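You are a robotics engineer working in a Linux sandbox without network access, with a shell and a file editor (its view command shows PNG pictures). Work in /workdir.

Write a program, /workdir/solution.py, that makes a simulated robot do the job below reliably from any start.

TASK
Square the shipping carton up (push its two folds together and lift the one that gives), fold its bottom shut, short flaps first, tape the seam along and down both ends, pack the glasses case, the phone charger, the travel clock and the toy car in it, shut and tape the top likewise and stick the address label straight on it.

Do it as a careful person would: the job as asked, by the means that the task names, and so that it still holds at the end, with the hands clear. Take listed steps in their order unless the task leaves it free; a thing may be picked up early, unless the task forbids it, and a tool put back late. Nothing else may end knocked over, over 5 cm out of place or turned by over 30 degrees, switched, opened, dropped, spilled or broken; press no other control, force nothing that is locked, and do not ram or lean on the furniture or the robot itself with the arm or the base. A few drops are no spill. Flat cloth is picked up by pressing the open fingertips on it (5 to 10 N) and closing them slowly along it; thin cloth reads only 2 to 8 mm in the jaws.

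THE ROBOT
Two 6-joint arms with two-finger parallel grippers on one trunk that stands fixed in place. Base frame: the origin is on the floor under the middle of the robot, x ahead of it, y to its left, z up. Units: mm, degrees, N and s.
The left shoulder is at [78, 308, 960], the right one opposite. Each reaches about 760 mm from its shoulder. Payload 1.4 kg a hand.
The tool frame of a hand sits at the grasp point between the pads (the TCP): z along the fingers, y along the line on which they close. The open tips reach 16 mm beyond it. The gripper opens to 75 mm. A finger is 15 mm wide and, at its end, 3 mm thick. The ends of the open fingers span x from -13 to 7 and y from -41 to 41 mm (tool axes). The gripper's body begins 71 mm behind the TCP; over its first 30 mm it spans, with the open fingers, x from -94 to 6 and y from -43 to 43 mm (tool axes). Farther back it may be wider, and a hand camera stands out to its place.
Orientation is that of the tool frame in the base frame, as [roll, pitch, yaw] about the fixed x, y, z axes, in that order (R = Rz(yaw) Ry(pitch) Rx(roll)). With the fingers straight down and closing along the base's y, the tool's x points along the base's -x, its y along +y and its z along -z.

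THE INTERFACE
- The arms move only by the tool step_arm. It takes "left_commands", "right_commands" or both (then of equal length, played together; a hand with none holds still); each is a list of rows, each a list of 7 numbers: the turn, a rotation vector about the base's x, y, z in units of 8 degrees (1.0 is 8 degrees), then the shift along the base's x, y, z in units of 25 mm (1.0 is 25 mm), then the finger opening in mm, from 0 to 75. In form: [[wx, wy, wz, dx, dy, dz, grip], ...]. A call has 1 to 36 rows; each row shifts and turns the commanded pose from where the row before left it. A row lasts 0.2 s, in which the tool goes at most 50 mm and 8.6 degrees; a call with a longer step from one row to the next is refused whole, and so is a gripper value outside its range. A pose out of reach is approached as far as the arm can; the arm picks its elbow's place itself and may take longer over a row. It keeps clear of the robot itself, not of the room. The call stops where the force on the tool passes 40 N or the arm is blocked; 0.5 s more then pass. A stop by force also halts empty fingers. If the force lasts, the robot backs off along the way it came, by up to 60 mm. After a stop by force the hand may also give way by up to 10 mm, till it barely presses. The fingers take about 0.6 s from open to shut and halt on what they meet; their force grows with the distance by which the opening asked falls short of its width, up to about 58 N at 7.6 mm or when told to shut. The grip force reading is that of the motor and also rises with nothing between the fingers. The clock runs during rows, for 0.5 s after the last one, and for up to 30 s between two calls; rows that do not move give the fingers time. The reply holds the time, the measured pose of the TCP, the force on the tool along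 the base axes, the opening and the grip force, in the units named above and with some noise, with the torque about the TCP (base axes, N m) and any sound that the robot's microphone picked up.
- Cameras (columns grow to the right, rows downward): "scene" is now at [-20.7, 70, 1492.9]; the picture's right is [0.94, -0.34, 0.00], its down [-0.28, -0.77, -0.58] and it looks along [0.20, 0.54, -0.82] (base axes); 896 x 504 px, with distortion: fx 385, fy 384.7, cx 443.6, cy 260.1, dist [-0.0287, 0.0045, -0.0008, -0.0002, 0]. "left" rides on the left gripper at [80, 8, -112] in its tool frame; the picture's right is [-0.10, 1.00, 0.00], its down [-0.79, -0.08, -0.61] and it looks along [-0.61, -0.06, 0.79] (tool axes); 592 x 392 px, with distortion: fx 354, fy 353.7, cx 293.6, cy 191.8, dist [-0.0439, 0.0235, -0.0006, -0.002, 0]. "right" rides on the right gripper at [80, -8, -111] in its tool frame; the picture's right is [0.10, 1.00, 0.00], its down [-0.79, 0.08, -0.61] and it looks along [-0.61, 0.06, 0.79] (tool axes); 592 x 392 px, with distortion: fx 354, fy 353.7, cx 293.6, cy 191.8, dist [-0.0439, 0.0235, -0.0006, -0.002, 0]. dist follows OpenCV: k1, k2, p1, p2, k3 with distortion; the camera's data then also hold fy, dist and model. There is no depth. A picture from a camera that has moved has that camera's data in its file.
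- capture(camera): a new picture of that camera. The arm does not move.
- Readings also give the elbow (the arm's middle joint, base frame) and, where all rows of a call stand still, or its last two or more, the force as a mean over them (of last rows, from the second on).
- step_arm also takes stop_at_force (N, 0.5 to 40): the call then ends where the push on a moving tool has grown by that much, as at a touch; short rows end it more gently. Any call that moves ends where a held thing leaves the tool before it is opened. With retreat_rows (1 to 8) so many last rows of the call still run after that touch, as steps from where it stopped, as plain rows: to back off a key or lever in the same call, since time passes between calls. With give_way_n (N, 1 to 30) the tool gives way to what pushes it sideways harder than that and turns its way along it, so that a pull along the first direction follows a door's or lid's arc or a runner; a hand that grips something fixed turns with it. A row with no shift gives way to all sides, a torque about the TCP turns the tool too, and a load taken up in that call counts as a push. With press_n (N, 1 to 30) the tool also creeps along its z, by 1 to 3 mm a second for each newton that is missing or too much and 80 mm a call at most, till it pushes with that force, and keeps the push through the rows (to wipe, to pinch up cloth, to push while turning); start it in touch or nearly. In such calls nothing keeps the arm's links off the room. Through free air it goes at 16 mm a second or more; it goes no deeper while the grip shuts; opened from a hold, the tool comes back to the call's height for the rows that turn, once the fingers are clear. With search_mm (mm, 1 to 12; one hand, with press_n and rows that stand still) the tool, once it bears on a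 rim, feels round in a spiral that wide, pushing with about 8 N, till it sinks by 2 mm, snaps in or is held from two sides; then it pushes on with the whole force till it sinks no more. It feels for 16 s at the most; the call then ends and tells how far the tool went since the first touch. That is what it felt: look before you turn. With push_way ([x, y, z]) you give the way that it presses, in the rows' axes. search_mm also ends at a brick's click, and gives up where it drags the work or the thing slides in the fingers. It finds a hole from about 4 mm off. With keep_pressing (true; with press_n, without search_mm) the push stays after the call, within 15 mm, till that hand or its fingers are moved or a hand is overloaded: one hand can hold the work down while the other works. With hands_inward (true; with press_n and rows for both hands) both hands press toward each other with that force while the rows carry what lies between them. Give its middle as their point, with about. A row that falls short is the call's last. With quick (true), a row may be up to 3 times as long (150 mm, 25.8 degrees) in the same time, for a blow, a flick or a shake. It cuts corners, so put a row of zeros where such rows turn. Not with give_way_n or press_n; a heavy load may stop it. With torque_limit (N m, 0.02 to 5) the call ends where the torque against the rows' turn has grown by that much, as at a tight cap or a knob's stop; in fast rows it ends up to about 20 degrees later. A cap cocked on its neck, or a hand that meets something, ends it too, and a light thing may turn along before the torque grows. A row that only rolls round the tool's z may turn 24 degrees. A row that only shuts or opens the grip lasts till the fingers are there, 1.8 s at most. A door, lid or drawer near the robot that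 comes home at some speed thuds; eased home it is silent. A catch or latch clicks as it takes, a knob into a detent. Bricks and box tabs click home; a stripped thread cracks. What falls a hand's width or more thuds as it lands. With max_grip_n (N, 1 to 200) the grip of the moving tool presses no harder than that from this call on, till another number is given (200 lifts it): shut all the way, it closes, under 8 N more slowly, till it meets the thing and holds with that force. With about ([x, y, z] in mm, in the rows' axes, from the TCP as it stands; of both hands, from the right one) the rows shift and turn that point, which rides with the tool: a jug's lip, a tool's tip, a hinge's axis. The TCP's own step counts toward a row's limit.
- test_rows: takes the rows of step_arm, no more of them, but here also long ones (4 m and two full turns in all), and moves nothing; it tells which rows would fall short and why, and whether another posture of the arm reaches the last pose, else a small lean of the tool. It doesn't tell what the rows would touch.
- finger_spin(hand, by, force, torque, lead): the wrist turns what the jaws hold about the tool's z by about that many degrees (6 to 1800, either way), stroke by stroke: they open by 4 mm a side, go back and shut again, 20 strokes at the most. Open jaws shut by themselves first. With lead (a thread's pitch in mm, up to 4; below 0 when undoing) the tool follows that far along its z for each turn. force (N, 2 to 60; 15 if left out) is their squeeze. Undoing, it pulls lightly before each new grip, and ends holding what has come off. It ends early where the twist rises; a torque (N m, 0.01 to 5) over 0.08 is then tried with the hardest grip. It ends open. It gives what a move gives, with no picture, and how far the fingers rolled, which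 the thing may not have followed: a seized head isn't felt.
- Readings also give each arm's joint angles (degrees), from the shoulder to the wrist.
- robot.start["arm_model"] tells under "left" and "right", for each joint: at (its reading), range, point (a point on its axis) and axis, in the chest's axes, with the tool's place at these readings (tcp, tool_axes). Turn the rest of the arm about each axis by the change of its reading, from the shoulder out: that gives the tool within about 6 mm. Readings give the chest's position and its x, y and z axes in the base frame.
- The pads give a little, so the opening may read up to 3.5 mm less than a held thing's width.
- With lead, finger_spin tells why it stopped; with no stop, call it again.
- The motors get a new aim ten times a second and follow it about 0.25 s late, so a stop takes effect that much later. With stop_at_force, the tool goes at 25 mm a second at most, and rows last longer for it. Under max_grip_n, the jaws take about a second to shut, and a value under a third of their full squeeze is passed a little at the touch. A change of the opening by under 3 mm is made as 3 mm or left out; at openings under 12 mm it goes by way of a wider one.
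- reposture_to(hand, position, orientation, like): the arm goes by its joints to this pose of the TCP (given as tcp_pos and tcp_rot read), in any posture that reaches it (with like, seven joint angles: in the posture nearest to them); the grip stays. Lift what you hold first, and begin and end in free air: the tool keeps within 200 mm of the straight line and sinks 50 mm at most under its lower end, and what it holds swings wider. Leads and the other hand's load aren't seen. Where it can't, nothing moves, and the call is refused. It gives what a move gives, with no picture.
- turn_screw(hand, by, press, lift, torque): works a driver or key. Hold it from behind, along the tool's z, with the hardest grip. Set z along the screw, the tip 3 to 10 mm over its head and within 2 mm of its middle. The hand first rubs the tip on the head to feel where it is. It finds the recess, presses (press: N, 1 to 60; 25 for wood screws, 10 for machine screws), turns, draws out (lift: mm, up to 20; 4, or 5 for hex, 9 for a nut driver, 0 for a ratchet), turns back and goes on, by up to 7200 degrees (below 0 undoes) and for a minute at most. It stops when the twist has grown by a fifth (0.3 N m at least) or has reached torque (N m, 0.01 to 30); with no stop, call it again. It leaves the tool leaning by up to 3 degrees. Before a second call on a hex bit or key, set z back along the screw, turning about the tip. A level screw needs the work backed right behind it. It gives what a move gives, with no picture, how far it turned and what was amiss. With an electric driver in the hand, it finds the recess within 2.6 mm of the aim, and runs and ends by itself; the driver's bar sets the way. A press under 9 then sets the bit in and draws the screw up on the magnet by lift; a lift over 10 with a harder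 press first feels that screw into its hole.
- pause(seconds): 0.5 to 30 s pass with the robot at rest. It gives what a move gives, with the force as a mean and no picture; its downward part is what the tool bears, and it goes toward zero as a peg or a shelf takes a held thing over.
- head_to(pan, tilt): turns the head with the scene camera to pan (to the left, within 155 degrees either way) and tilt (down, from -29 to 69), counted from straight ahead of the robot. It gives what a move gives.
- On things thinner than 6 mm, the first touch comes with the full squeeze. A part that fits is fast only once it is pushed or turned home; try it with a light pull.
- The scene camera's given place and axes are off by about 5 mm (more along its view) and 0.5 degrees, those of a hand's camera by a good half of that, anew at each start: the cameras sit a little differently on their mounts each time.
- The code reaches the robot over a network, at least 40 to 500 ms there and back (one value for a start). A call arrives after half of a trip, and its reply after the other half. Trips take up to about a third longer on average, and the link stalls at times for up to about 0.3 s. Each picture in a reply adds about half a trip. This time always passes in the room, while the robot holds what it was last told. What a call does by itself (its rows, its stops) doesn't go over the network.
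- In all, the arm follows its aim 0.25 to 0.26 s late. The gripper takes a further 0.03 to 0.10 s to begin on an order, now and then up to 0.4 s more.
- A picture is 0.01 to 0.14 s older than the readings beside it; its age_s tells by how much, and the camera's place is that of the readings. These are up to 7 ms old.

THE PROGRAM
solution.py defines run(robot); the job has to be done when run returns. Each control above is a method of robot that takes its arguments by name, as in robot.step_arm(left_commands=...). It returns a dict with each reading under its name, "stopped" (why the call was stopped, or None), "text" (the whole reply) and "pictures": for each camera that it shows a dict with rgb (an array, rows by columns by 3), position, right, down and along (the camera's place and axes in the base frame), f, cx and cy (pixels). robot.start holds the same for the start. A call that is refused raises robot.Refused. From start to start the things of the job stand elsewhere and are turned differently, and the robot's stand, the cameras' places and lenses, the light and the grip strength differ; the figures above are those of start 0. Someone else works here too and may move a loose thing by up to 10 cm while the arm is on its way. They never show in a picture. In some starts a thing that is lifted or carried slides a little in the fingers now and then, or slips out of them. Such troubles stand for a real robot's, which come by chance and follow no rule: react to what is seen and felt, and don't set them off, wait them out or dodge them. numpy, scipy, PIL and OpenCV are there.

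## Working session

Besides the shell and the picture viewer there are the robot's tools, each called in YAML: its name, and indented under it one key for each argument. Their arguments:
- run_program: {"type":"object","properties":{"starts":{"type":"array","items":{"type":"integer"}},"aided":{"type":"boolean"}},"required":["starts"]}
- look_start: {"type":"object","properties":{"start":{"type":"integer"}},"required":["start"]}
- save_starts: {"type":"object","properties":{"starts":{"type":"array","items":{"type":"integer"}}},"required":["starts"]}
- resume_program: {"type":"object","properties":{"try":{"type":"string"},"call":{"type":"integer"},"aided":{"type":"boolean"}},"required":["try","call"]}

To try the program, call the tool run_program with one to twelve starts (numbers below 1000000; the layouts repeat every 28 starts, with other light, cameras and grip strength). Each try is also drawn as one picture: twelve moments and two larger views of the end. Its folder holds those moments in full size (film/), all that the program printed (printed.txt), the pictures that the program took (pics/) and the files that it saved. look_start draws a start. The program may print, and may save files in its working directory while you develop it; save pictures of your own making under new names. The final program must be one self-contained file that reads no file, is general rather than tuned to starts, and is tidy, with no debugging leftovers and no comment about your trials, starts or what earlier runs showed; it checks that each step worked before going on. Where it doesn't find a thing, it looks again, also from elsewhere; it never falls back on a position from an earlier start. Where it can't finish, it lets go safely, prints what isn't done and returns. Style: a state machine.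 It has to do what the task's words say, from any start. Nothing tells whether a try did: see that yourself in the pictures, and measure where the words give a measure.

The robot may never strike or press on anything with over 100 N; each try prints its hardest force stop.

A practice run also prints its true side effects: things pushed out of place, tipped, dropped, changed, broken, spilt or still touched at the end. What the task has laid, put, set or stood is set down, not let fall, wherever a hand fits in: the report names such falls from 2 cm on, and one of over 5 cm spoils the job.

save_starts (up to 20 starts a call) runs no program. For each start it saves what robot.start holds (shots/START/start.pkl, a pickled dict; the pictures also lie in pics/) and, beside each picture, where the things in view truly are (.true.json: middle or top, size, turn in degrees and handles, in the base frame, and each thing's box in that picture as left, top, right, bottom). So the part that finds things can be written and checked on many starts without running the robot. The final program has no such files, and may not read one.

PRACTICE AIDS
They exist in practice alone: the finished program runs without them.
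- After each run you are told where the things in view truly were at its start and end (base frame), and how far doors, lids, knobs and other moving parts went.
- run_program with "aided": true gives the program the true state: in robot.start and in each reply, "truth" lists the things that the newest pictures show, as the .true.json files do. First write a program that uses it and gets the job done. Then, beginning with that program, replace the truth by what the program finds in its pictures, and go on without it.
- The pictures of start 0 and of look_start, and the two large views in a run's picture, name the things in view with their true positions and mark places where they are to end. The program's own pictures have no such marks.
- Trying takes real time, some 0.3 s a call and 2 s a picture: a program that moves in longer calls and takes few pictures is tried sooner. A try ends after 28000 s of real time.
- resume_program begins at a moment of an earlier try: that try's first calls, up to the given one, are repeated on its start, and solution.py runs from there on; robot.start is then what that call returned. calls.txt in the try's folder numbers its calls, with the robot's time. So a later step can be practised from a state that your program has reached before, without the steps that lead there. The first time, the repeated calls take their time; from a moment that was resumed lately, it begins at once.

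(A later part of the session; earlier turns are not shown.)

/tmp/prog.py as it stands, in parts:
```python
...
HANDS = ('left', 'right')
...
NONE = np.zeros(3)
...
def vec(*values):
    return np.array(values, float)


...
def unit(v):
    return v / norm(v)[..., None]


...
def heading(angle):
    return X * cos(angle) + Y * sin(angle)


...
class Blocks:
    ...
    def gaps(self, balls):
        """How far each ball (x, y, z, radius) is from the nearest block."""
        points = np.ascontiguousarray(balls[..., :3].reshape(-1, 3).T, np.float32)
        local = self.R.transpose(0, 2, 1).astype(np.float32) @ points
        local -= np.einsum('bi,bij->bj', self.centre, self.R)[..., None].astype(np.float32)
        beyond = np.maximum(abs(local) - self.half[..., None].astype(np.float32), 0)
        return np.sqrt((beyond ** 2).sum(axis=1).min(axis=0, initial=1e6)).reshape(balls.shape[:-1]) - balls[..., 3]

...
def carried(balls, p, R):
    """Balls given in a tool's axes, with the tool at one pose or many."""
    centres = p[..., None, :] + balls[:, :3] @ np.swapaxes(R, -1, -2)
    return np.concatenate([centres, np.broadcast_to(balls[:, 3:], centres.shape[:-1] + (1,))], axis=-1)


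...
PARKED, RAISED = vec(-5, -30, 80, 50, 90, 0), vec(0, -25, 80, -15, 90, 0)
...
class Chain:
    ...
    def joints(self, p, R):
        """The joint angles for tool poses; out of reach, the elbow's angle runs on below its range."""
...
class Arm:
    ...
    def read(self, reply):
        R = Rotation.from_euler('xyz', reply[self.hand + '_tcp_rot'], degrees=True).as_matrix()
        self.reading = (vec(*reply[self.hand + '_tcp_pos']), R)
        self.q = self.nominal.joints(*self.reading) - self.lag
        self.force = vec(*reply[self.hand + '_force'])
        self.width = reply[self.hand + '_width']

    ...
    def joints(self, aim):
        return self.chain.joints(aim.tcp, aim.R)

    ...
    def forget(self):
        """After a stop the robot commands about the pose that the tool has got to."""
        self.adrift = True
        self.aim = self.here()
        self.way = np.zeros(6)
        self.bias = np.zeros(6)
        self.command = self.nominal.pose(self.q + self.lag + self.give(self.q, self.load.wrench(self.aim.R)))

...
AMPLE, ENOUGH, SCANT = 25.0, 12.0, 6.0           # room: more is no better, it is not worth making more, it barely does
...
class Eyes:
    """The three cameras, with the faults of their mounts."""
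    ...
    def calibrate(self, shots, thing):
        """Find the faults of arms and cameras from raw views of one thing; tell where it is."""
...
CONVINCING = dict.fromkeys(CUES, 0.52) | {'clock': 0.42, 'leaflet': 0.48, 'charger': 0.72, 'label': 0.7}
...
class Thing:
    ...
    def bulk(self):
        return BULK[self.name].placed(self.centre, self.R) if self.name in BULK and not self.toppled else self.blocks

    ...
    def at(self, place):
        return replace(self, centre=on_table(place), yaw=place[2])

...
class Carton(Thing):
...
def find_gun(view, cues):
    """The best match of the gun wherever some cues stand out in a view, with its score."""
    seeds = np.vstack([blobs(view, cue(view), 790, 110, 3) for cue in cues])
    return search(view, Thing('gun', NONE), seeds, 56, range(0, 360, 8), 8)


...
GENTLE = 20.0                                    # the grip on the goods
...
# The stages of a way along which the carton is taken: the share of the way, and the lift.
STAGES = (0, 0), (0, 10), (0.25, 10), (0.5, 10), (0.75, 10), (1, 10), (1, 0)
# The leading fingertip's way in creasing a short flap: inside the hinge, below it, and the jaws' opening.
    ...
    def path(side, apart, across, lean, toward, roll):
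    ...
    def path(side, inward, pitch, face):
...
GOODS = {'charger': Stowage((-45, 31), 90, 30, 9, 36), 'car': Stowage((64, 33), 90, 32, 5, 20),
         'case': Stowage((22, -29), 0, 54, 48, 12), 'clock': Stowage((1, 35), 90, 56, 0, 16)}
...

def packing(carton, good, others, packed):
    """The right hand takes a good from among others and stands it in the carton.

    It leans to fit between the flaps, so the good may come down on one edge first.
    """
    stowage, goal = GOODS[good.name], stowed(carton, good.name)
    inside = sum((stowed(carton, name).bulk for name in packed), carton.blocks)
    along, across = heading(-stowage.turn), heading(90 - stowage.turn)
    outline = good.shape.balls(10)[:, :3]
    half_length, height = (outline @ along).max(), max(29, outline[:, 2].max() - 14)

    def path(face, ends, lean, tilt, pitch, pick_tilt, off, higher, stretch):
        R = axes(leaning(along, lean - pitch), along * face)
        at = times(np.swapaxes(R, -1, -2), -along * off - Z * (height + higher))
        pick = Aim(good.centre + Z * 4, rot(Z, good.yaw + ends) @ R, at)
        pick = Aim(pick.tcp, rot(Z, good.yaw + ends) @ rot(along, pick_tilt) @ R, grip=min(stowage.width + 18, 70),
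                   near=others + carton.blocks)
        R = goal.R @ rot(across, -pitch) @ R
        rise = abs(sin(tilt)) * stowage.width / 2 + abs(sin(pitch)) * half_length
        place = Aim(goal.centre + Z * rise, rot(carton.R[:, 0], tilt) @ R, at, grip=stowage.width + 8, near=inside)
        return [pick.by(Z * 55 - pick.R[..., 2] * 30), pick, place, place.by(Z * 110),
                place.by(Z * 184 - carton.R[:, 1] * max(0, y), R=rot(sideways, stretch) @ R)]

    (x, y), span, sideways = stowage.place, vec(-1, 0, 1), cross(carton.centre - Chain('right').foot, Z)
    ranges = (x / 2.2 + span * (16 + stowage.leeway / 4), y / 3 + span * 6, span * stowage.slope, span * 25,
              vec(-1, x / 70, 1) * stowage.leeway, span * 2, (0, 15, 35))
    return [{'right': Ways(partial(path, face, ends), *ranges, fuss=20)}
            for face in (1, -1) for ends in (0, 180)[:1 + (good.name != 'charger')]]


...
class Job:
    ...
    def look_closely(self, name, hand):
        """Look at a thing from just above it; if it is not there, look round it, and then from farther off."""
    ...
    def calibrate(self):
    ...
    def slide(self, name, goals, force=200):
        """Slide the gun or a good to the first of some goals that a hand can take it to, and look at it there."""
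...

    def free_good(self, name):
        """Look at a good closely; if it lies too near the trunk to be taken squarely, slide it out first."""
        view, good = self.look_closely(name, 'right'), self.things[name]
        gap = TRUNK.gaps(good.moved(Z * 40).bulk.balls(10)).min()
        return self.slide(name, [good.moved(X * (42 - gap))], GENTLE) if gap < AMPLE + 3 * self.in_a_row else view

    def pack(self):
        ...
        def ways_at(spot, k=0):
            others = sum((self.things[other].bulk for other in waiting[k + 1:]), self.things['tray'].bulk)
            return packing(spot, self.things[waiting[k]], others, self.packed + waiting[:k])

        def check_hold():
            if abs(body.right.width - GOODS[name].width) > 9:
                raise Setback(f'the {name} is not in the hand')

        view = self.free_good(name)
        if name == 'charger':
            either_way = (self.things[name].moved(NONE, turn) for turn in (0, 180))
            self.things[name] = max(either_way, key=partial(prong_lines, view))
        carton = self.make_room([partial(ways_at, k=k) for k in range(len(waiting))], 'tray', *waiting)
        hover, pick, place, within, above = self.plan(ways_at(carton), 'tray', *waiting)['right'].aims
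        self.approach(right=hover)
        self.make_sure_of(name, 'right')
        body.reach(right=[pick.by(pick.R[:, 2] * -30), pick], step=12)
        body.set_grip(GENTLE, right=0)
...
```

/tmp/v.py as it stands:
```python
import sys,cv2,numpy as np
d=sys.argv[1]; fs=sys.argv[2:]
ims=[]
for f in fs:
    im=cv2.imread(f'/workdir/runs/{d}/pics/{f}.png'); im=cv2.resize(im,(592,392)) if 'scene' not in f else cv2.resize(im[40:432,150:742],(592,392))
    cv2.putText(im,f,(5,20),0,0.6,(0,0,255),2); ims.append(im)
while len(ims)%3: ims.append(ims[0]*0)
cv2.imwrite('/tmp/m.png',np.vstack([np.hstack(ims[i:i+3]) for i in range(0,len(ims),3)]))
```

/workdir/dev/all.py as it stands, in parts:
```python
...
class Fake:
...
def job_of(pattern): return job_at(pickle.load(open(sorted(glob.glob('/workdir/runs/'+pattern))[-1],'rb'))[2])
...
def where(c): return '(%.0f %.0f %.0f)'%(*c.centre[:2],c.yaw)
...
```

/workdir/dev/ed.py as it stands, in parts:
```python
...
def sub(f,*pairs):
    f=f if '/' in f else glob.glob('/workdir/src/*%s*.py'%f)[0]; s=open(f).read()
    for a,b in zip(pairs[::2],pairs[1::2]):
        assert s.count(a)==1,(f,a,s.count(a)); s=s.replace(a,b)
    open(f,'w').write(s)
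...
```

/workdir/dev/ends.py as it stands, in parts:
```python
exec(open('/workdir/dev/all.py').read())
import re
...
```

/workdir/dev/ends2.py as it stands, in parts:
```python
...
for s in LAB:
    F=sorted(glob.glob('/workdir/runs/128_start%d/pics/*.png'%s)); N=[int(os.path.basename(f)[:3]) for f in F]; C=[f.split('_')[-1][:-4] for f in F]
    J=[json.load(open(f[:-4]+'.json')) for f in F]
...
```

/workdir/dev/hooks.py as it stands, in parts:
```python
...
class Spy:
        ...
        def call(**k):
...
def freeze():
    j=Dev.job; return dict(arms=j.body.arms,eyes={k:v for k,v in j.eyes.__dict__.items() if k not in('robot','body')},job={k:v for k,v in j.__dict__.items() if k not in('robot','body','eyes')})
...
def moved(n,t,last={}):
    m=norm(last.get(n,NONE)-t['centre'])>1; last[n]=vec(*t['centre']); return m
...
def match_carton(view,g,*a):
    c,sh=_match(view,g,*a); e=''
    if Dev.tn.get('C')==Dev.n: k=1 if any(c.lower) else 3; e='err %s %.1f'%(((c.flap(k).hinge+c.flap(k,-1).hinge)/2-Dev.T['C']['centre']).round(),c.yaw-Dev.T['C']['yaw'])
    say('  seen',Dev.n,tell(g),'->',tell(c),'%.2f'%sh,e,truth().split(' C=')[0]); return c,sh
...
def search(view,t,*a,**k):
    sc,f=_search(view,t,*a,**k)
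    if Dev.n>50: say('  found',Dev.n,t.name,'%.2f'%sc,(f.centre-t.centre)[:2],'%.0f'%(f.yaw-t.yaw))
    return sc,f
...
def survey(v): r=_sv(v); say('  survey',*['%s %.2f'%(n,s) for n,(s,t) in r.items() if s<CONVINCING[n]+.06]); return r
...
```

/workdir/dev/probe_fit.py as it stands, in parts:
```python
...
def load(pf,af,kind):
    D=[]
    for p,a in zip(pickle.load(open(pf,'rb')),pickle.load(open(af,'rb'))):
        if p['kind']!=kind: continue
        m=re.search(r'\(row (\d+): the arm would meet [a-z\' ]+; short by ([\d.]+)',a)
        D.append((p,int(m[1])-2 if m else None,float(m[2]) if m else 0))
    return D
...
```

```bash
cd /workdir && diff -r src src_128 && echo same; sed -n 178,210p src/d_sight.py; sed -n 269,309p src/g_job.py; grep -n "def freeze" -A14 dev/hooks.py | cut -c1-220; grep -n "def thaw" -A14 dev/hooks.py | cut -c1-220; grep -n "RESUME" dev/build.py dev/hooks.py | cut -c1-260; ls runs/129_start164/pics | grep png | head -20 | tr '\n' ' '; python3 -c "
import json;print(json.load(open('runs/129_start164/pics/407_right.json')))"; sed -n 118,158p src/b_arms.py
```

```text
same
class Eyes:
    """The three cameras, with the faults of their mounts."""

    def __init__(self, robot, body):
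        self.robot, self.body = robot, body
        self.faults = {camera: np.zeros(6) for camera in ('scene', *HANDS)}
        self.calibrated = False

    def raw(self, camera):
        """A view placed as the robot reads it, with the posture of the arm that carries the camera."""
        picture = self.robot.capture(camera=camera)['pictures'][camera]
        arms = self.body.arms
        screens = [arm.nominal.balls(arm.q, arm.width) if hand == camera else arm.balls(arm.q)
                   for hand, arm in arms.items()]
        view = View(picture, np.vstack(screens))
        return (view, arms[camera].reading, arms[camera].q) if camera in arms else (view,)

    @staticmethod
    def corrected(faults, chain, view, reading=None, q=None):
        """A raw view, placed where its camera truly was."""
        shift, turn = NONE, np.eye(3)
        if reading:
            p, R = chain.pose(q)
            turn = R @ reading[1].T
            shift = p + turn @ (view.p - reading[0]) - view.p
        view = view.moved(shift, turn)
        view.p, view.R = view.p + view.R @ faults[:3], view.R @ from_rotvec(faults[3:])
        return view

    def view(self, camera='scene'):
        chain = self.body.arms[camera].chain if camera in HANDS else None
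        return self.corrected(self.faults[camera], chain, *self.raw(camera))

    def look_round(self):
        """Find all things; turn the head to either side for those that do not show clearly."""
        pan, found = self.robot.start['head pan, tilt'][0], {}
        self.park()
        for aside, tilt in ((0, 52), (-25, 45), (25, 45), (0, 64)):
            self.robot.head_to(pan=pan + aside, tilt=tilt)
            for name, match in survey(self.eyes.view()).items():
                if name not in found or found[name][0] < min(match[0], CONVINCING[name]):
                    found[name] = match
            if all(score >= CONVINCING[name] for name, (score, _) in found.items()):
                break
        self.robot.head_to(pan=pan, tilt=52)
        if found['carton'][0] < CONVINCING['carton']:
            raise Setback('the flat carton is not to be seen')
        self.things = {name: thing for name, (_, thing) in found.items()}

    def find_label(self, carton):
        """The label on the carton's top."""
        view = self.eyes.view()
        score, label = scan(view, whiteness(view), label_on(carton, 0, 0), 80, carton.yaw + np.arange(45, 136, 2), 3)
        return label if score > 0.6 else None

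    def calibrate(self):
        carton, shots = self.things['carton'], [('scene', self.eyes.raw('scene'))]
        for hand in HANDS:
            postures, chosen = self.viewpoints(hand, carton.centre, (250, 370), 45), []
            for _ in range(10):
                unlike = [norm((postures - q) * (1, 1, 1, 1, 1.5, 0.6)) for q in chosen or [postures.mean(axis=0)]]
                chosen.append(postures[np.min(unlike, axis=0).argmax()])
            for q in sorted(chosen, key=lambda q: q[5]):
                self.body.travel(self.obstacles(), **{hand: self.body.arms[hand].posture(q)})
                shots.append((hand, self.eyes.raw(hand)))
            self.park(hand)
        self.make_sure_of('carton')
        self.things['carton'] = self.eyes.calibrate(shots, carton)
        view = self.eyes.view()
        for name in self.things.keys() - {'carton'}:
            thing = self.things[name]
            self.things[name] = search(view, thing, [thing.centre], 30, thing.yaw + vec(-2, 0, 2), 3)[1]
        self.gun_home = self.things['gun']

21:def freeze():
22-    j=Dev.job; return dict(arms=j.body.arms,eyes={k:v for k,v in j.eyes.__dict__.items() if k not in('robot','body')},job={k:v for k,v in j.__dict__.items() if k not in('robot','body','eyes')})
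23-def thaw(j,d):
24-    for h in HANDS: j.body.arms[h].__dict__.update(d['arms'][h].__dict__)
25-    j.eyes.__dict__.update(d['eyes']); j.__dict__.update(d['job']); j.gun_home=j.gun_home or d['job'].get('gun_rest')
26-def truth():
27-    T={n:t for n,t in Dev.T.items() if Dev.tn[n]==Dev.n}
28-    return ' '.join('%s=%.0f'%(''.join('k' if w=='back' else w[0] for w in n.split()[1:]),t['now']) for n,t in sorted(T.items()) if 'now' in t and abs(t['now'])>2.5 and abs(t['now']-90.5)>1.5 and n not in('C back wall
29-def moved(n,t,last={}):
30-    m=norm(last.get(n,NONE)-t['centre'])>1; last[n]=vec(*t['centre']); return m
31-def gun_error(T):
32-    a=Dev.job.body.left; t=T.get('red tape gun')
33-    if not t or a.load.weight<3: return ''
34-    g=t; C=T.get('C'); w=heading(g['yaw']-90)*sin(g['tilt'])+Z*cos(g['tilt']); u=rot(w,-10.4)@-unit(vec(*g['handles'][0])-g['centre'])
35-    if not C or g['tilt']<60: return ''
23:def thaw(j,d):
24-    for h in HANDS: j.body.arms[h].__dict__.update(d['arms'][h].__dict__)
25-    j.eyes.__dict__.update(d['eyes']); j.__dict__.update(d['job']); j.gun_home=j.gun_home or d['job'].get('gun_rest')
26-def truth():
27-    T={n:t for n,t in Dev.T.items() if Dev.tn[n]==Dev.n}
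28-    return ' '.join('%s=%.0f'%(''.join('k' if w=='back' else w[0] for w in n.split()[1:]),t['now']) for n,t in sorted(T.items()) if 'now' in t and abs(t['now'])>2.5 and abs(t['now']-90.5)>1.5 and n not in('C back wall
29-def moved(n,t,last={}):
30-    m=norm(last.get(n,NONE)-t['centre'])>1; last[n]=vec(*t['centre']); return m
31-def gun_error(T):
32-    a=Dev.job.body.left; t=T.get('red tape gun')
33-    if not t or a.load.weight<3: return ''
34-    g=t; C=T.get('C'); w=heading(g['yaw']-90)*sin(g['tilt'])+Z*cos(g['tilt']); u=rot(w,-10.4)@-unit(vec(*g['handles'][0])-g['centre'])
35-    if not C or g['tilt']<60: return ''
36-    u=heading(g['yaw'])*math.sqrt(1-u[2]**2)+Z*u[2]; side=heading(g['yaw']-90); v0=cross(side,u); b=np.degrees(np.arcsin(np.clip(cos(g['tilt'])/v0[2],-1,1))); w=side*cos(b)+v0*sin(b)
37-    yaw=wrap(C['yaw']+45,180)-45; top=vec(*C['centre'])+heading(C['yaw']+90)*76.85*(1 if C['centre'][2]>830 else -1)+Z*52.5
dev/build.py:1:# build.py final | build.py [STOP=a,b] [FILM=a,b] [RESUME=runs/x/sNNNN_state.pkl] [FIRST=state] [STRICT=0] [X=dev/extra.py]
dev/build.py:7:    src+='\nSTOP=%r; FILM=%r; RESUME=%r; FIRST=%r; STRICT=%s\n'%(o.get('STOP','').split(','),[f for f in o.get('FILM','').split(',') if f],o.get('RESUME') and ['/workdir/'+f for p in o['RESUME'].split(',') for f in glob.glob('runs/'+p)],o.get('F
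dev/hooks.py:101:    if RESUME:
dev/hooks.py:103:        n,name,d=st=min((pickle.load(open(f,'rb')) for f in RESUME),key=off); say('resumed',n,name,float(off(st))); [a.__dict__.update(adrift=True) for a in job.body.arms.values()]; thaw(job,d); Dev.n+=n; exec(SET); state=getattr(job,FIRST or 
000_left.png 000_right.png 000_scene.png 006_scene.png 009_scene.png 012_scene.png 016_left.png 018_left.png 021_left.png 023_left.png 026_left.png 028_left.png 031_left.png 033_left.png 036_left.png 038_left.png 044_right.png 046_right.png 048_right.png 051_right.png {'position': [414.3, -89.6, 1000.4], 'right': [0.6745, 0.7369, 0.0443], 'down': [0.7121, -0.6652, 0.2246], 'along': [0.1949, -0.12, -0.9735], 'f': 354.0, 'cx': 293.6, 'cy': 191.8, 'fy': 353.7, 'dist': [-0.0439, 0.0235, -0.0006, -0.002, 0], 'model': 'radial', 'age_s': 0.051}
@dataclass
class Load:
    """What a hand carries, in the tool's axes; the thing as it lay, and the aims above and at that place."""
    weight: float = 0.0
    centre: np.ndarray = field(default_factory=NONE.copy)
    balls: np.ndarray = field(default_factory=lambda: np.zeros((0, 4)))
    thing: object = None
    way_back: tuple = ()

    def wrench(self, R):
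        return wrench_of(Z * self.weight, R @ self.centre)


class Arm:
    """One arm's state, and the rows that bring its soft joints to an aim."""

    def __init__(self, hand, reply):
        self.hand = hand
        self.nominal = self.chain = Chain(hand)
        self.lag = np.zeros(6)
        self.load, self.free_bias = Load(), np.zeros(6)
        self.read(reply)
        self.grip = min(75, round(self.width))
        self.forget()

    def read(self, reply):
        R = Rotation.from_euler('xyz', reply[self.hand + '_tcp_rot'], degrees=True).as_matrix()
        self.reading = (vec(*reply[self.hand + '_tcp_pos']), R)
        self.q = self.nominal.joints(*self.reading) - self.lag
        self.force = vec(*reply[self.hand + '_force'])
        self.width = reply[self.hand + '_width']

    def here(self, at=NONE):
        p, R = self.chain.pose(self.q)
        return Aim(p + R @ at, R, at)

    def joints(self, aim):
        return self.chain.joints(aim.tcp, aim.R)

    def posture(self, q):
        return Aim(*self.chain.pose(q))
```

```bash
cd /workdir && cat > /tmp/e1.py <<'E'
exec(open('/workdir/dev/ed.py').read())
sub('f_moves',"STAGES = (0, 0), (0, 10), (0.25, 10), (0.5, 10), (0.75, 10), (1, 10), (1, 0)",
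 "STAGES = (0, 0), *((share, 10) for share in np.linspace(0, 1, 7)), (1, 0)")
sub('f_moves','''def packing(carton, good, others, packed):''','''def finger_room(good, other):
    """How far the open fingertips on either side of a good keep from another."""
    stowage = GOODS[good.name]
    tips = [vec(*heading(side - stowage.turn)[:2] * (stowage.width / 2 + 9), 22, 5) for side in (-90, 90)]
    return other.bulk.gaps(carried(np.array(tips), good.centre, good.R)).min()


def packing(carton, good, others, packed):''')
sub('g_job','''    def free_good(self, name):''','''    def part_goods(self, name, other):
        """Look at another good closely; if it lies where a finger has to go to take the first, slide it off."""
        self.look_closely(other, 'right')
        good, neighbour = self.things[name], self.things[other]
        if finger_room(good, neighbour) < 3:
            either_way = (neighbour.moved(NONE, 90 * quarters) for quarters in (0, neighbour.toppled))
            self.things[other] = neighbour = max(either_way, key=partial(finger_room, other=good))
            self.slide(other, [neighbour.moved(unit(neighbour.centre - good.centre) * AMPLE)], GENTLE)

    def free_good(self, name):''')
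sub('g_job','''        view = self.free_good(name)
''','''        for other in waiting[1:] if self.in_a_row else ():
            self.part_goods(name, other)
        view = self.free_good(name)
''')
E
python3 /tmp/e1.py 2>&1 | tail -2; grep -n "STAGES" src/*.py; sed -n 96,112p dev/hooks.py | cut -c1-330
cat > /tmp/c4.py <<'E'
exec(open('/workdir/dev/all.py').read())
import os
def pic(f):
    d=json.load(open(f[:-4]+'.json')); d['rgb']=cv2.imread(f)[...,::-1].copy(); return d
try:
    D='/workdir/runs/129_start164/'
    fs=sorted(glob.glob(D+'pics/*.png'))[3:]; caps=[int(l.split()[0]) for l in open(D+'calls.txt') if 'capture' in l]
    print(len(fs),len(caps)); call={os.path.basename(f)[:-4]:c for f,c in zip(fs,caps)}
    print({k:v for k,v in call.items() if 460<int(k[:3])<520})
    j=job_of('118_start136/s0477*'); j.eyes=Eyes(j.robot,j.body); print(j.packed,j.things['carton'],j.strips)
    full=j.things['carton']; S=Fake.start; M={}
    for h,a in j.body.arms.items():
        a.chain=a.nominal; a.q=PARKED.copy(); a.lag=np.zeros(6)
        R=Rotation.from_euler('xyz',S[h+'_tcp_rot'],degrees=True).as_matrix(); P=S['pictures'][h]
        M[h]=(R.T@(np.array(P['position'])-S[h+'_tcp_pos']),R.T@np.array([P['right'],P['down'],P['along']]).T)
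    def raw(f):
        cam=f[:-4].split('_')[-1]; j.robot.pic=P=pic(f)
        for a in j.body.arms.values(): a.q=PARKED.copy()
        if cam in HANDS:
            a=j.body.arms[cam]; R=np.array([P['right'],P['down'],P['along']]).T@M[cam][1].T; u,_,v=np.linalg.svd(R); R=u@v
            a.reading=(P['position']-R@M[cam][0],R); a.q=a.nominal.joints(*a.reading); a.width=75
        return cam,j.eyes.raw(cam)
    found={}
    for f in fs[:2]:
        raw(f)
        for n,m in survey(j.eyes.view()).items():
            if n not in found or found[n][0]<min(m[0],CONVINCING[n]): found[n]=m
    j.things={n:t for n,(_,t) in found.items()}
    j.things['carton']=j.eyes.calibrate([raw(f) for f in fs[2:23]],j.things['carton'])
    raw(fs[24]); v=j.eyes.view()
    for n in j.things.keys()-{'carton'}:
        t=j.things[n]; j.things[n]=search(v,t,[t.centre],30,t.yaw+vec(-2,0,2),3)[1]
    j.gun_home=j.things['gun']; del j.things['charger'],j.things['car']
    raw(D+'pics/474_scene.png'); v=j.eyes.view()
    j.things['gun']=find_gun(v,[redness])[1]
    c,sh=max((match_carton(v,full.at(vec(420,y0,y)),110,42) for y in (-100,-60,-20) for y0 in (0,100)),key=lambda m:m[1]); j.things['carton']=replace(c,corner=90)
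    print(sh,{n:where(t) for n,t in j.things.items()})
    for a in j.body.arms.values(): a.forget()
    pickle.dump((call['474_scene'],'pack',freeze()),open(D+'m_pack.pkl','wb'))
    raw(D+'pics/514_right.png'); t=j.things['clock']; sc,t=search(j.eyes.view('right'),t,[t.centre],110,range(0,360,10),5)
    print(sc,t,finger_room(j.things['case'],t),[finger_room(t.moved(NONE,a),j.things['case']) for a in (0,90)],finger_room(j.things['case'],j.things['clock']))
except Exception as e:
    import traceback; print('ERR',repr(e),traceback.extract_tb(e.__traceback__)[-1][1:3])
E
python3 /tmp/c4.py 2>&1 | grep -v seen | tail -20 | cut -c1-400
```

```text
src/f_moves.py:13:STAGES = (0, 0), *((share, 10) for share in np.linspace(0, 1, 7)), (1, 0)
src/f_moves.py:105:        return [hold(0, 0, 30), hold(0, 0, 3), *(hold(*stage) for stage in STAGES),
src/f_moves.py:153:        return [hold(0, 0, 56, 45), hold(0, 0, 56), hold(0, 0), *(hold(*stage) for stage in STAGES),
register()
def run(robot):
    robot=Spy(robot)
    if 'left_tcp_pos' not in robot.start: robot.start=robot.pause(seconds=0.5)
    job=Dev.job=Job(robot); state=job.look_round
    if RESUME:
        off=lambda s:sum(norm(s[2]['arms'][h].reading[0]-job.body.arms[h].reading[0]) for h in HANDS)
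        n,name,d=st=min((pickle.load(open(f,'rb')) for f in RESUME),key=off); say('resumed',n,name,float(off(st))); [a.__dict__.update(adrift=True) for a in job.body.arms.values()]; thaw(job,d); Dev.n+=n; exec(SET); state=getattr(job,FIRST or name,None) or job.next_state()
    fails=0
    while state and state.__name__ not in STOP:
        job.in_a_row=fails; job.body.left.adrift=job.body.right.adrift=True; Dev.state=state.__name__; pickle.dump((Dev.n,state.__name__,freeze()),open('s%04d_%s.pkl'%(Dev.n,state.__name__),'wb')); say('==',state.__name__,Dev.n,'t',Dev.t,'cpu',time.process_time())
        try: state(); fails*=state==job.recover; state=job.next_state()
        except Exception as e:
            say(traceback.format_exc()[-700:] if not isinstance(e,Setback) else 'SETBACK %s %s'%(e,[f.name for f in traceback.extract_tb(e.__traceback__)][1:])); print(Dev.n,state.__name__,str(e)[:50]); fails+=1; job.setbacks+=1; state=job.recover
            if fails>=STRICT or not isinstance(e,Setback): return
    name=state.__name__ if state else 'end'; pickle.dump((Dev.n,name,freeze()),open('s%04d_%s.pkl'%(Dev.n,name),'wb')); say('== stop',name,Dev.n,Dev.t)
    try: 'extra' in globals() and extra(job)
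104 104
{'464_scene': 429, '474_scene': 439, '477_right': 442, '485_scene': 450, '492_scene': 457, '498_right': 463, '511_scene': 476, '514_right': 479, '517_right': 482}
['charger', 'car'] Carton(name='carton', centre=array([355.8,  91.2, 740. ]), yaw=np.float64(-13.066477134964321), toppled=False, lying=False, corner=90, upper=(np.float64(8.150241329044042e-05), np.float64(6.751116388650374e-05), np.float64(6.982168170671265e-05), np.float64(-2.0216093458517317e-05)), lower=(np.float64(90.0), np.float64(90.0), np.float64(90.0), np.float64(90.00000016169426))) 2
  survey leaflet 0.48
  survey leaflet 0.52
  shares 57 70 82
0.6934984520123839 {'carton': '(358 120 -52)', 'gun': '(358 480 -2)', 'clock': '(447 -150 109)', 'case': '(537 -128 105)', 'tray': '(484 -143 101)', 'label': '(690 -119 86)', 'feeder': '(712 -120 -93)', 'leaflet': '(629 245 -70)', 'table': '(655 233 -77)'}
0.7471947 Thing(name='clock', centre=array([ 480.7, -145.8,  740. ]), yaw=np.float64(100.65824074012184), toppled=1) -5.0 [np.float64(24.604400634765625), np.float64(-5.0)] 38.026397705078125
```

```bash
cd /workdir && diff -r src src_128 | grep -c '^[<>]'; python3 dev/build.py STOP=fold_long_flaps RESUME='129_start164/m_pack*' FIRST=recover STRICT=6 2>&1 | tail -1; python3 -c "import solution; print(solution.RESUME)" 2>&1 | tail -1
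```

```text
20
['/workdir/runs/129_start164/m_pack.pkl']
```

resume_program:
  try: "129_start164"
  call: 439
  aided: true

```text
start 164: the program ran to its end; ended at 1414 s after 153 calls; force stops 0; side effects: none; picture: runs/130_start164/film.png
truly, at the start (base frame, mm): glasses case middle [530.0, -142.0, 762.0], turned -77.0 degrees; shipping carton inside top [318.0, 207.0, 818.0], turned -71.0 degrees; phone charger middle [426.0, -83.0, 758.0], turned -83.0 degrees; travel clock middle [437.0, -157.0, 772.0], turned -74.0 degrees; toy car middle [451.0, -234.0, 763.0], turned -76.0 degrees; address label middle [679.0, -130.0, 815.0], turned -95.0 degrees; shipping carton left wall middle [349.0, 255.0, 748.0], turned to 2.0 degrees (shut 90.0, open 0.0); shipping carton left bottom flap middle [268.0, 228.0, 748.0], turned to 0.0 degrees (shut 90.0, open 0.0); shipping carton front bottom flap middle [276.0, 193.0, 742.0], turned to 0.0 degrees (shut 90.0, open 0.0); shipping carton left top flap middle [429.0, 282.0, 748.0], turned to 0.0 degrees (shut 90.0, open 0.0); shipping carton front top flap middle [444.0, 250.0, 742.0], turned to 0.0 degrees (shut 90.0, open 0.0); shipping carton back wall middle [408.0, 79.0, 751.0], turned to 178.0 degrees (shut 90.0, open 0.0); shipping carton back bottom flap middle [323.0, 51.0, 751.0], turned to 0.0 degrees (shut 90.0, open 0.0); shipping carton back top flap middle [492.0, 108.0, 751.0], turned to 0.0 degrees (shut 90.0, open 0.0); red tape gun middle [357.0, 476.0, 769.0], turned 6.0 degrees; lost property tray middle [484.0, -150.0, 747.0], turned -79.0 degrees
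truly, at the end (base frame, mm): shipping carton middle [315.0, 33.0, 792.0], turned 144.0 degrees; glasses case middle [340.0, 52.0, 765.0], turned 144.0 degrees; shipping carton inside top [360.0, 95.0, 748.0], turned 144.0 degrees; phone charger middle [321.0, 152.0, 761.0], turned 52.0 degrees; travel clock middle [374.0, 121.0, 770.0], turned -128.0 degrees; toy car middle [424.0, 90.0, 764.0], turned -128.0 degrees; address label middle [679.0, -130.0, 815.0], turned -95.0 degrees
truly, parts that move: shipping carton left wall turns from 90 (shut) to 0 (open) degrees: 2 at the start, 2 to 135 on the way, 92.1 at the end; shipping carton left bottom flap turns from 90 (shut) to 0 (open) degrees: 0 at the start, 0 to 165.2 on the way, 89.7 at the end; shipping carton front bottom flap turns from 90 (shut) to 0 (open) degrees: 0 at the start, -2.5 to 90.3 on the way, 90 at the end; shipping carton left top flap turns from 90 (shut) to 0 (open) degrees: 0 at the start, -0.8 to 135.2 on the way, 76.8 at the end; shipping carton front top flap turns from 90 (shut) to 0 (open) degrees: 0 at the start, -2.3 to 8.9 on the way, -0.4 at the end; shipping carton back wall turns from 90 (shut) to 0 (open) degrees: 178 at the start, 45 to 178 on the way, 87.9 at the end; shipping carton back bottom flap turns from 90 (shut) to 0 (open) degrees: 0 at the start, -6.3 to 90.3 on the way, 90 at the end; shipping carton back top flap turns from 90 (shut) to 0 (open) degrees: 0 at the start, -7 to 3.8 on the way, 0.1 at the end
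472 pack something is in the hand's way
```

```bash
cd /workdir && python3 dev/build.py final 2>&1 | tail -1; python3 -c "import solution; print('ok', hasattr(solution,'RESUME'))" 2>&1 | tail -1; awk 'length>120' solution.py | wc -l; diff solution.py solution_128.py | grep -c '^[<>]'; F=$(ls runs/130_start164/pics | grep png | sed 's/.png//' | tail -24); echo $F; python3 /tmp/v.py 130_start164 $(echo "$F" | grep right | tail -7) $(echo "$F" | grep scene | tail -5 | head -2) 2>&1 | tail -1
```

```text
ok False
0
20
490_scene 498_scene 502_right 508_scene 515_scene 518_right 531_scene 534_right 539_right 544_right 549_right 552_right 555_right 564_scene 573_scene 579_right 583_right 592_scene 610_scene 617_scene 622_scene 626_scene 643_scene
```

View /tmp/m.png

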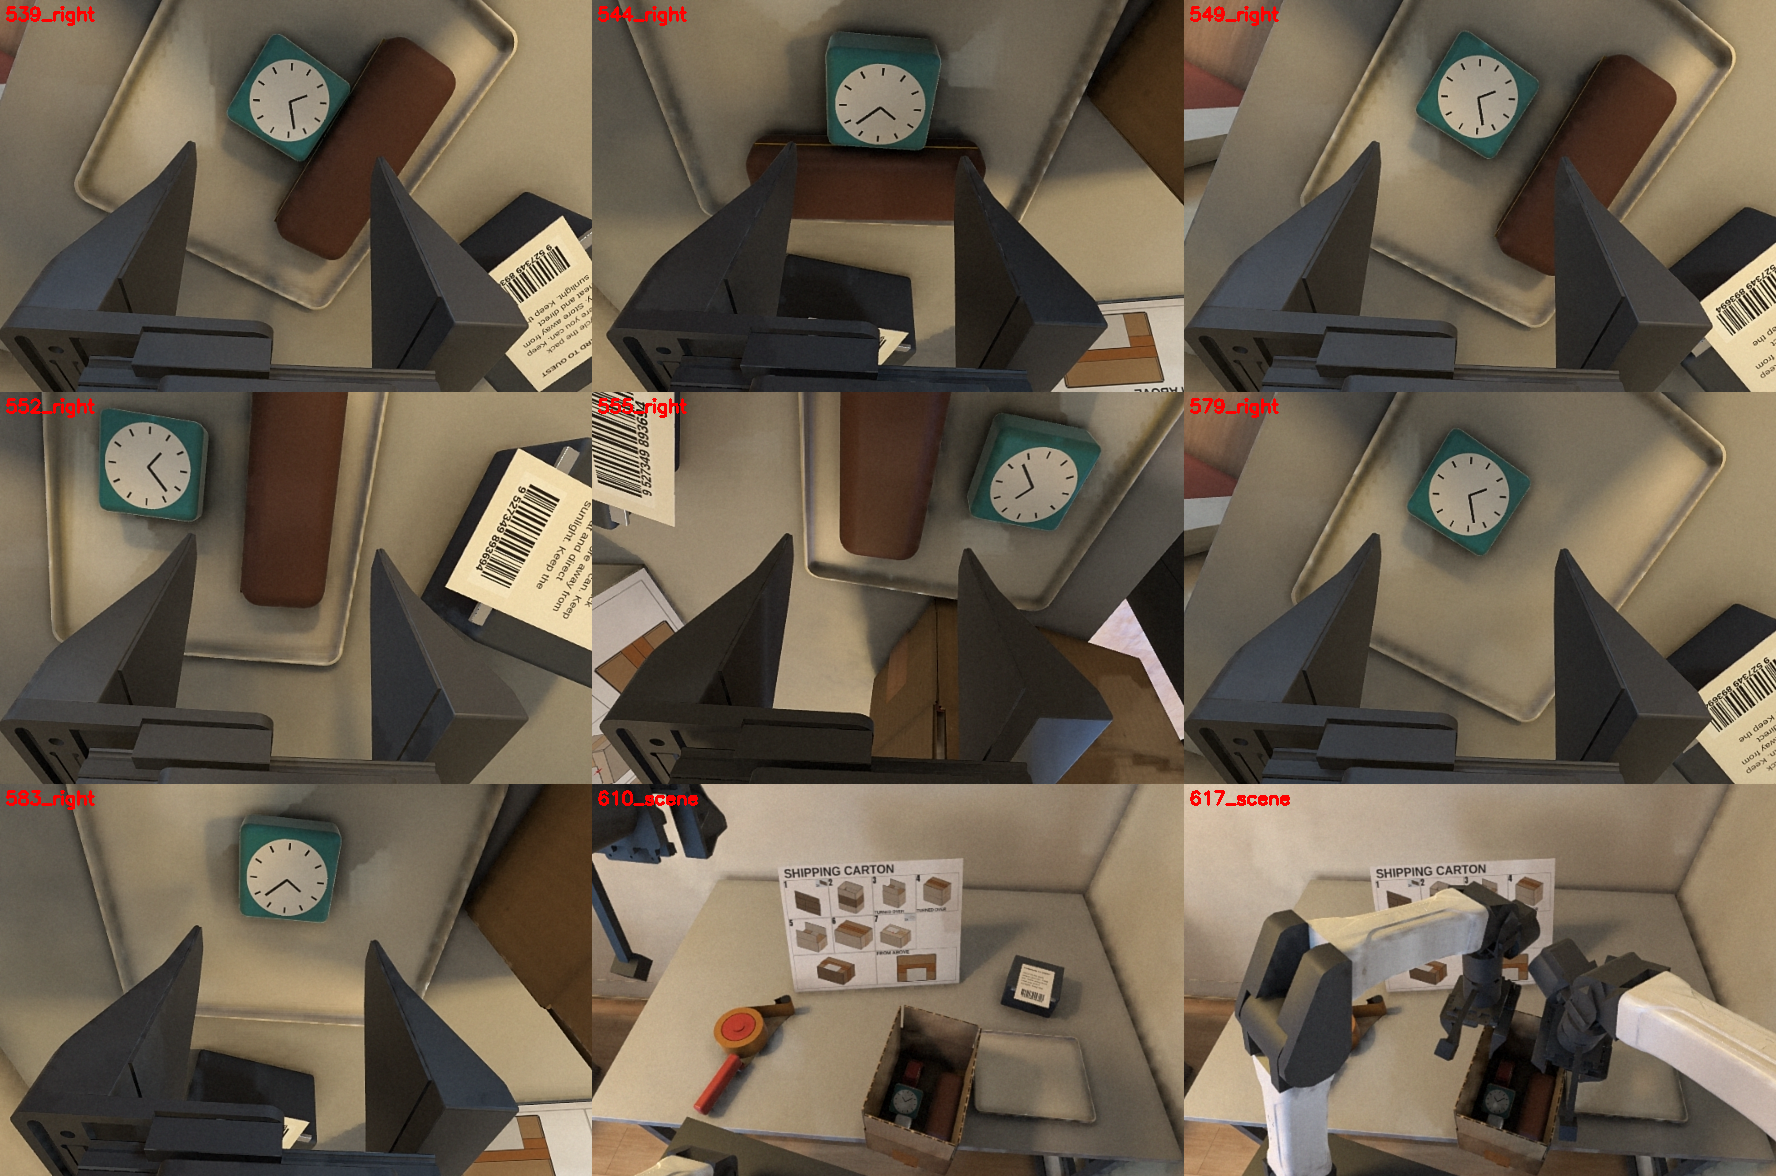

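```bash
cd /workdir && python3 dev/build.py final 2>&1 | tail -1; python3 -c "import solution; print('ok', hasattr(solution,'RESUME'), hasattr(solution,'finger_room'))" 2>&1 | tail -1; cp solution.py solution_131.py; mkdir -p src_131 && cp src/*.py src_131/; ls runs | grep -E '^13[0-9]_'
```

```text
ok False True
130_start164
```

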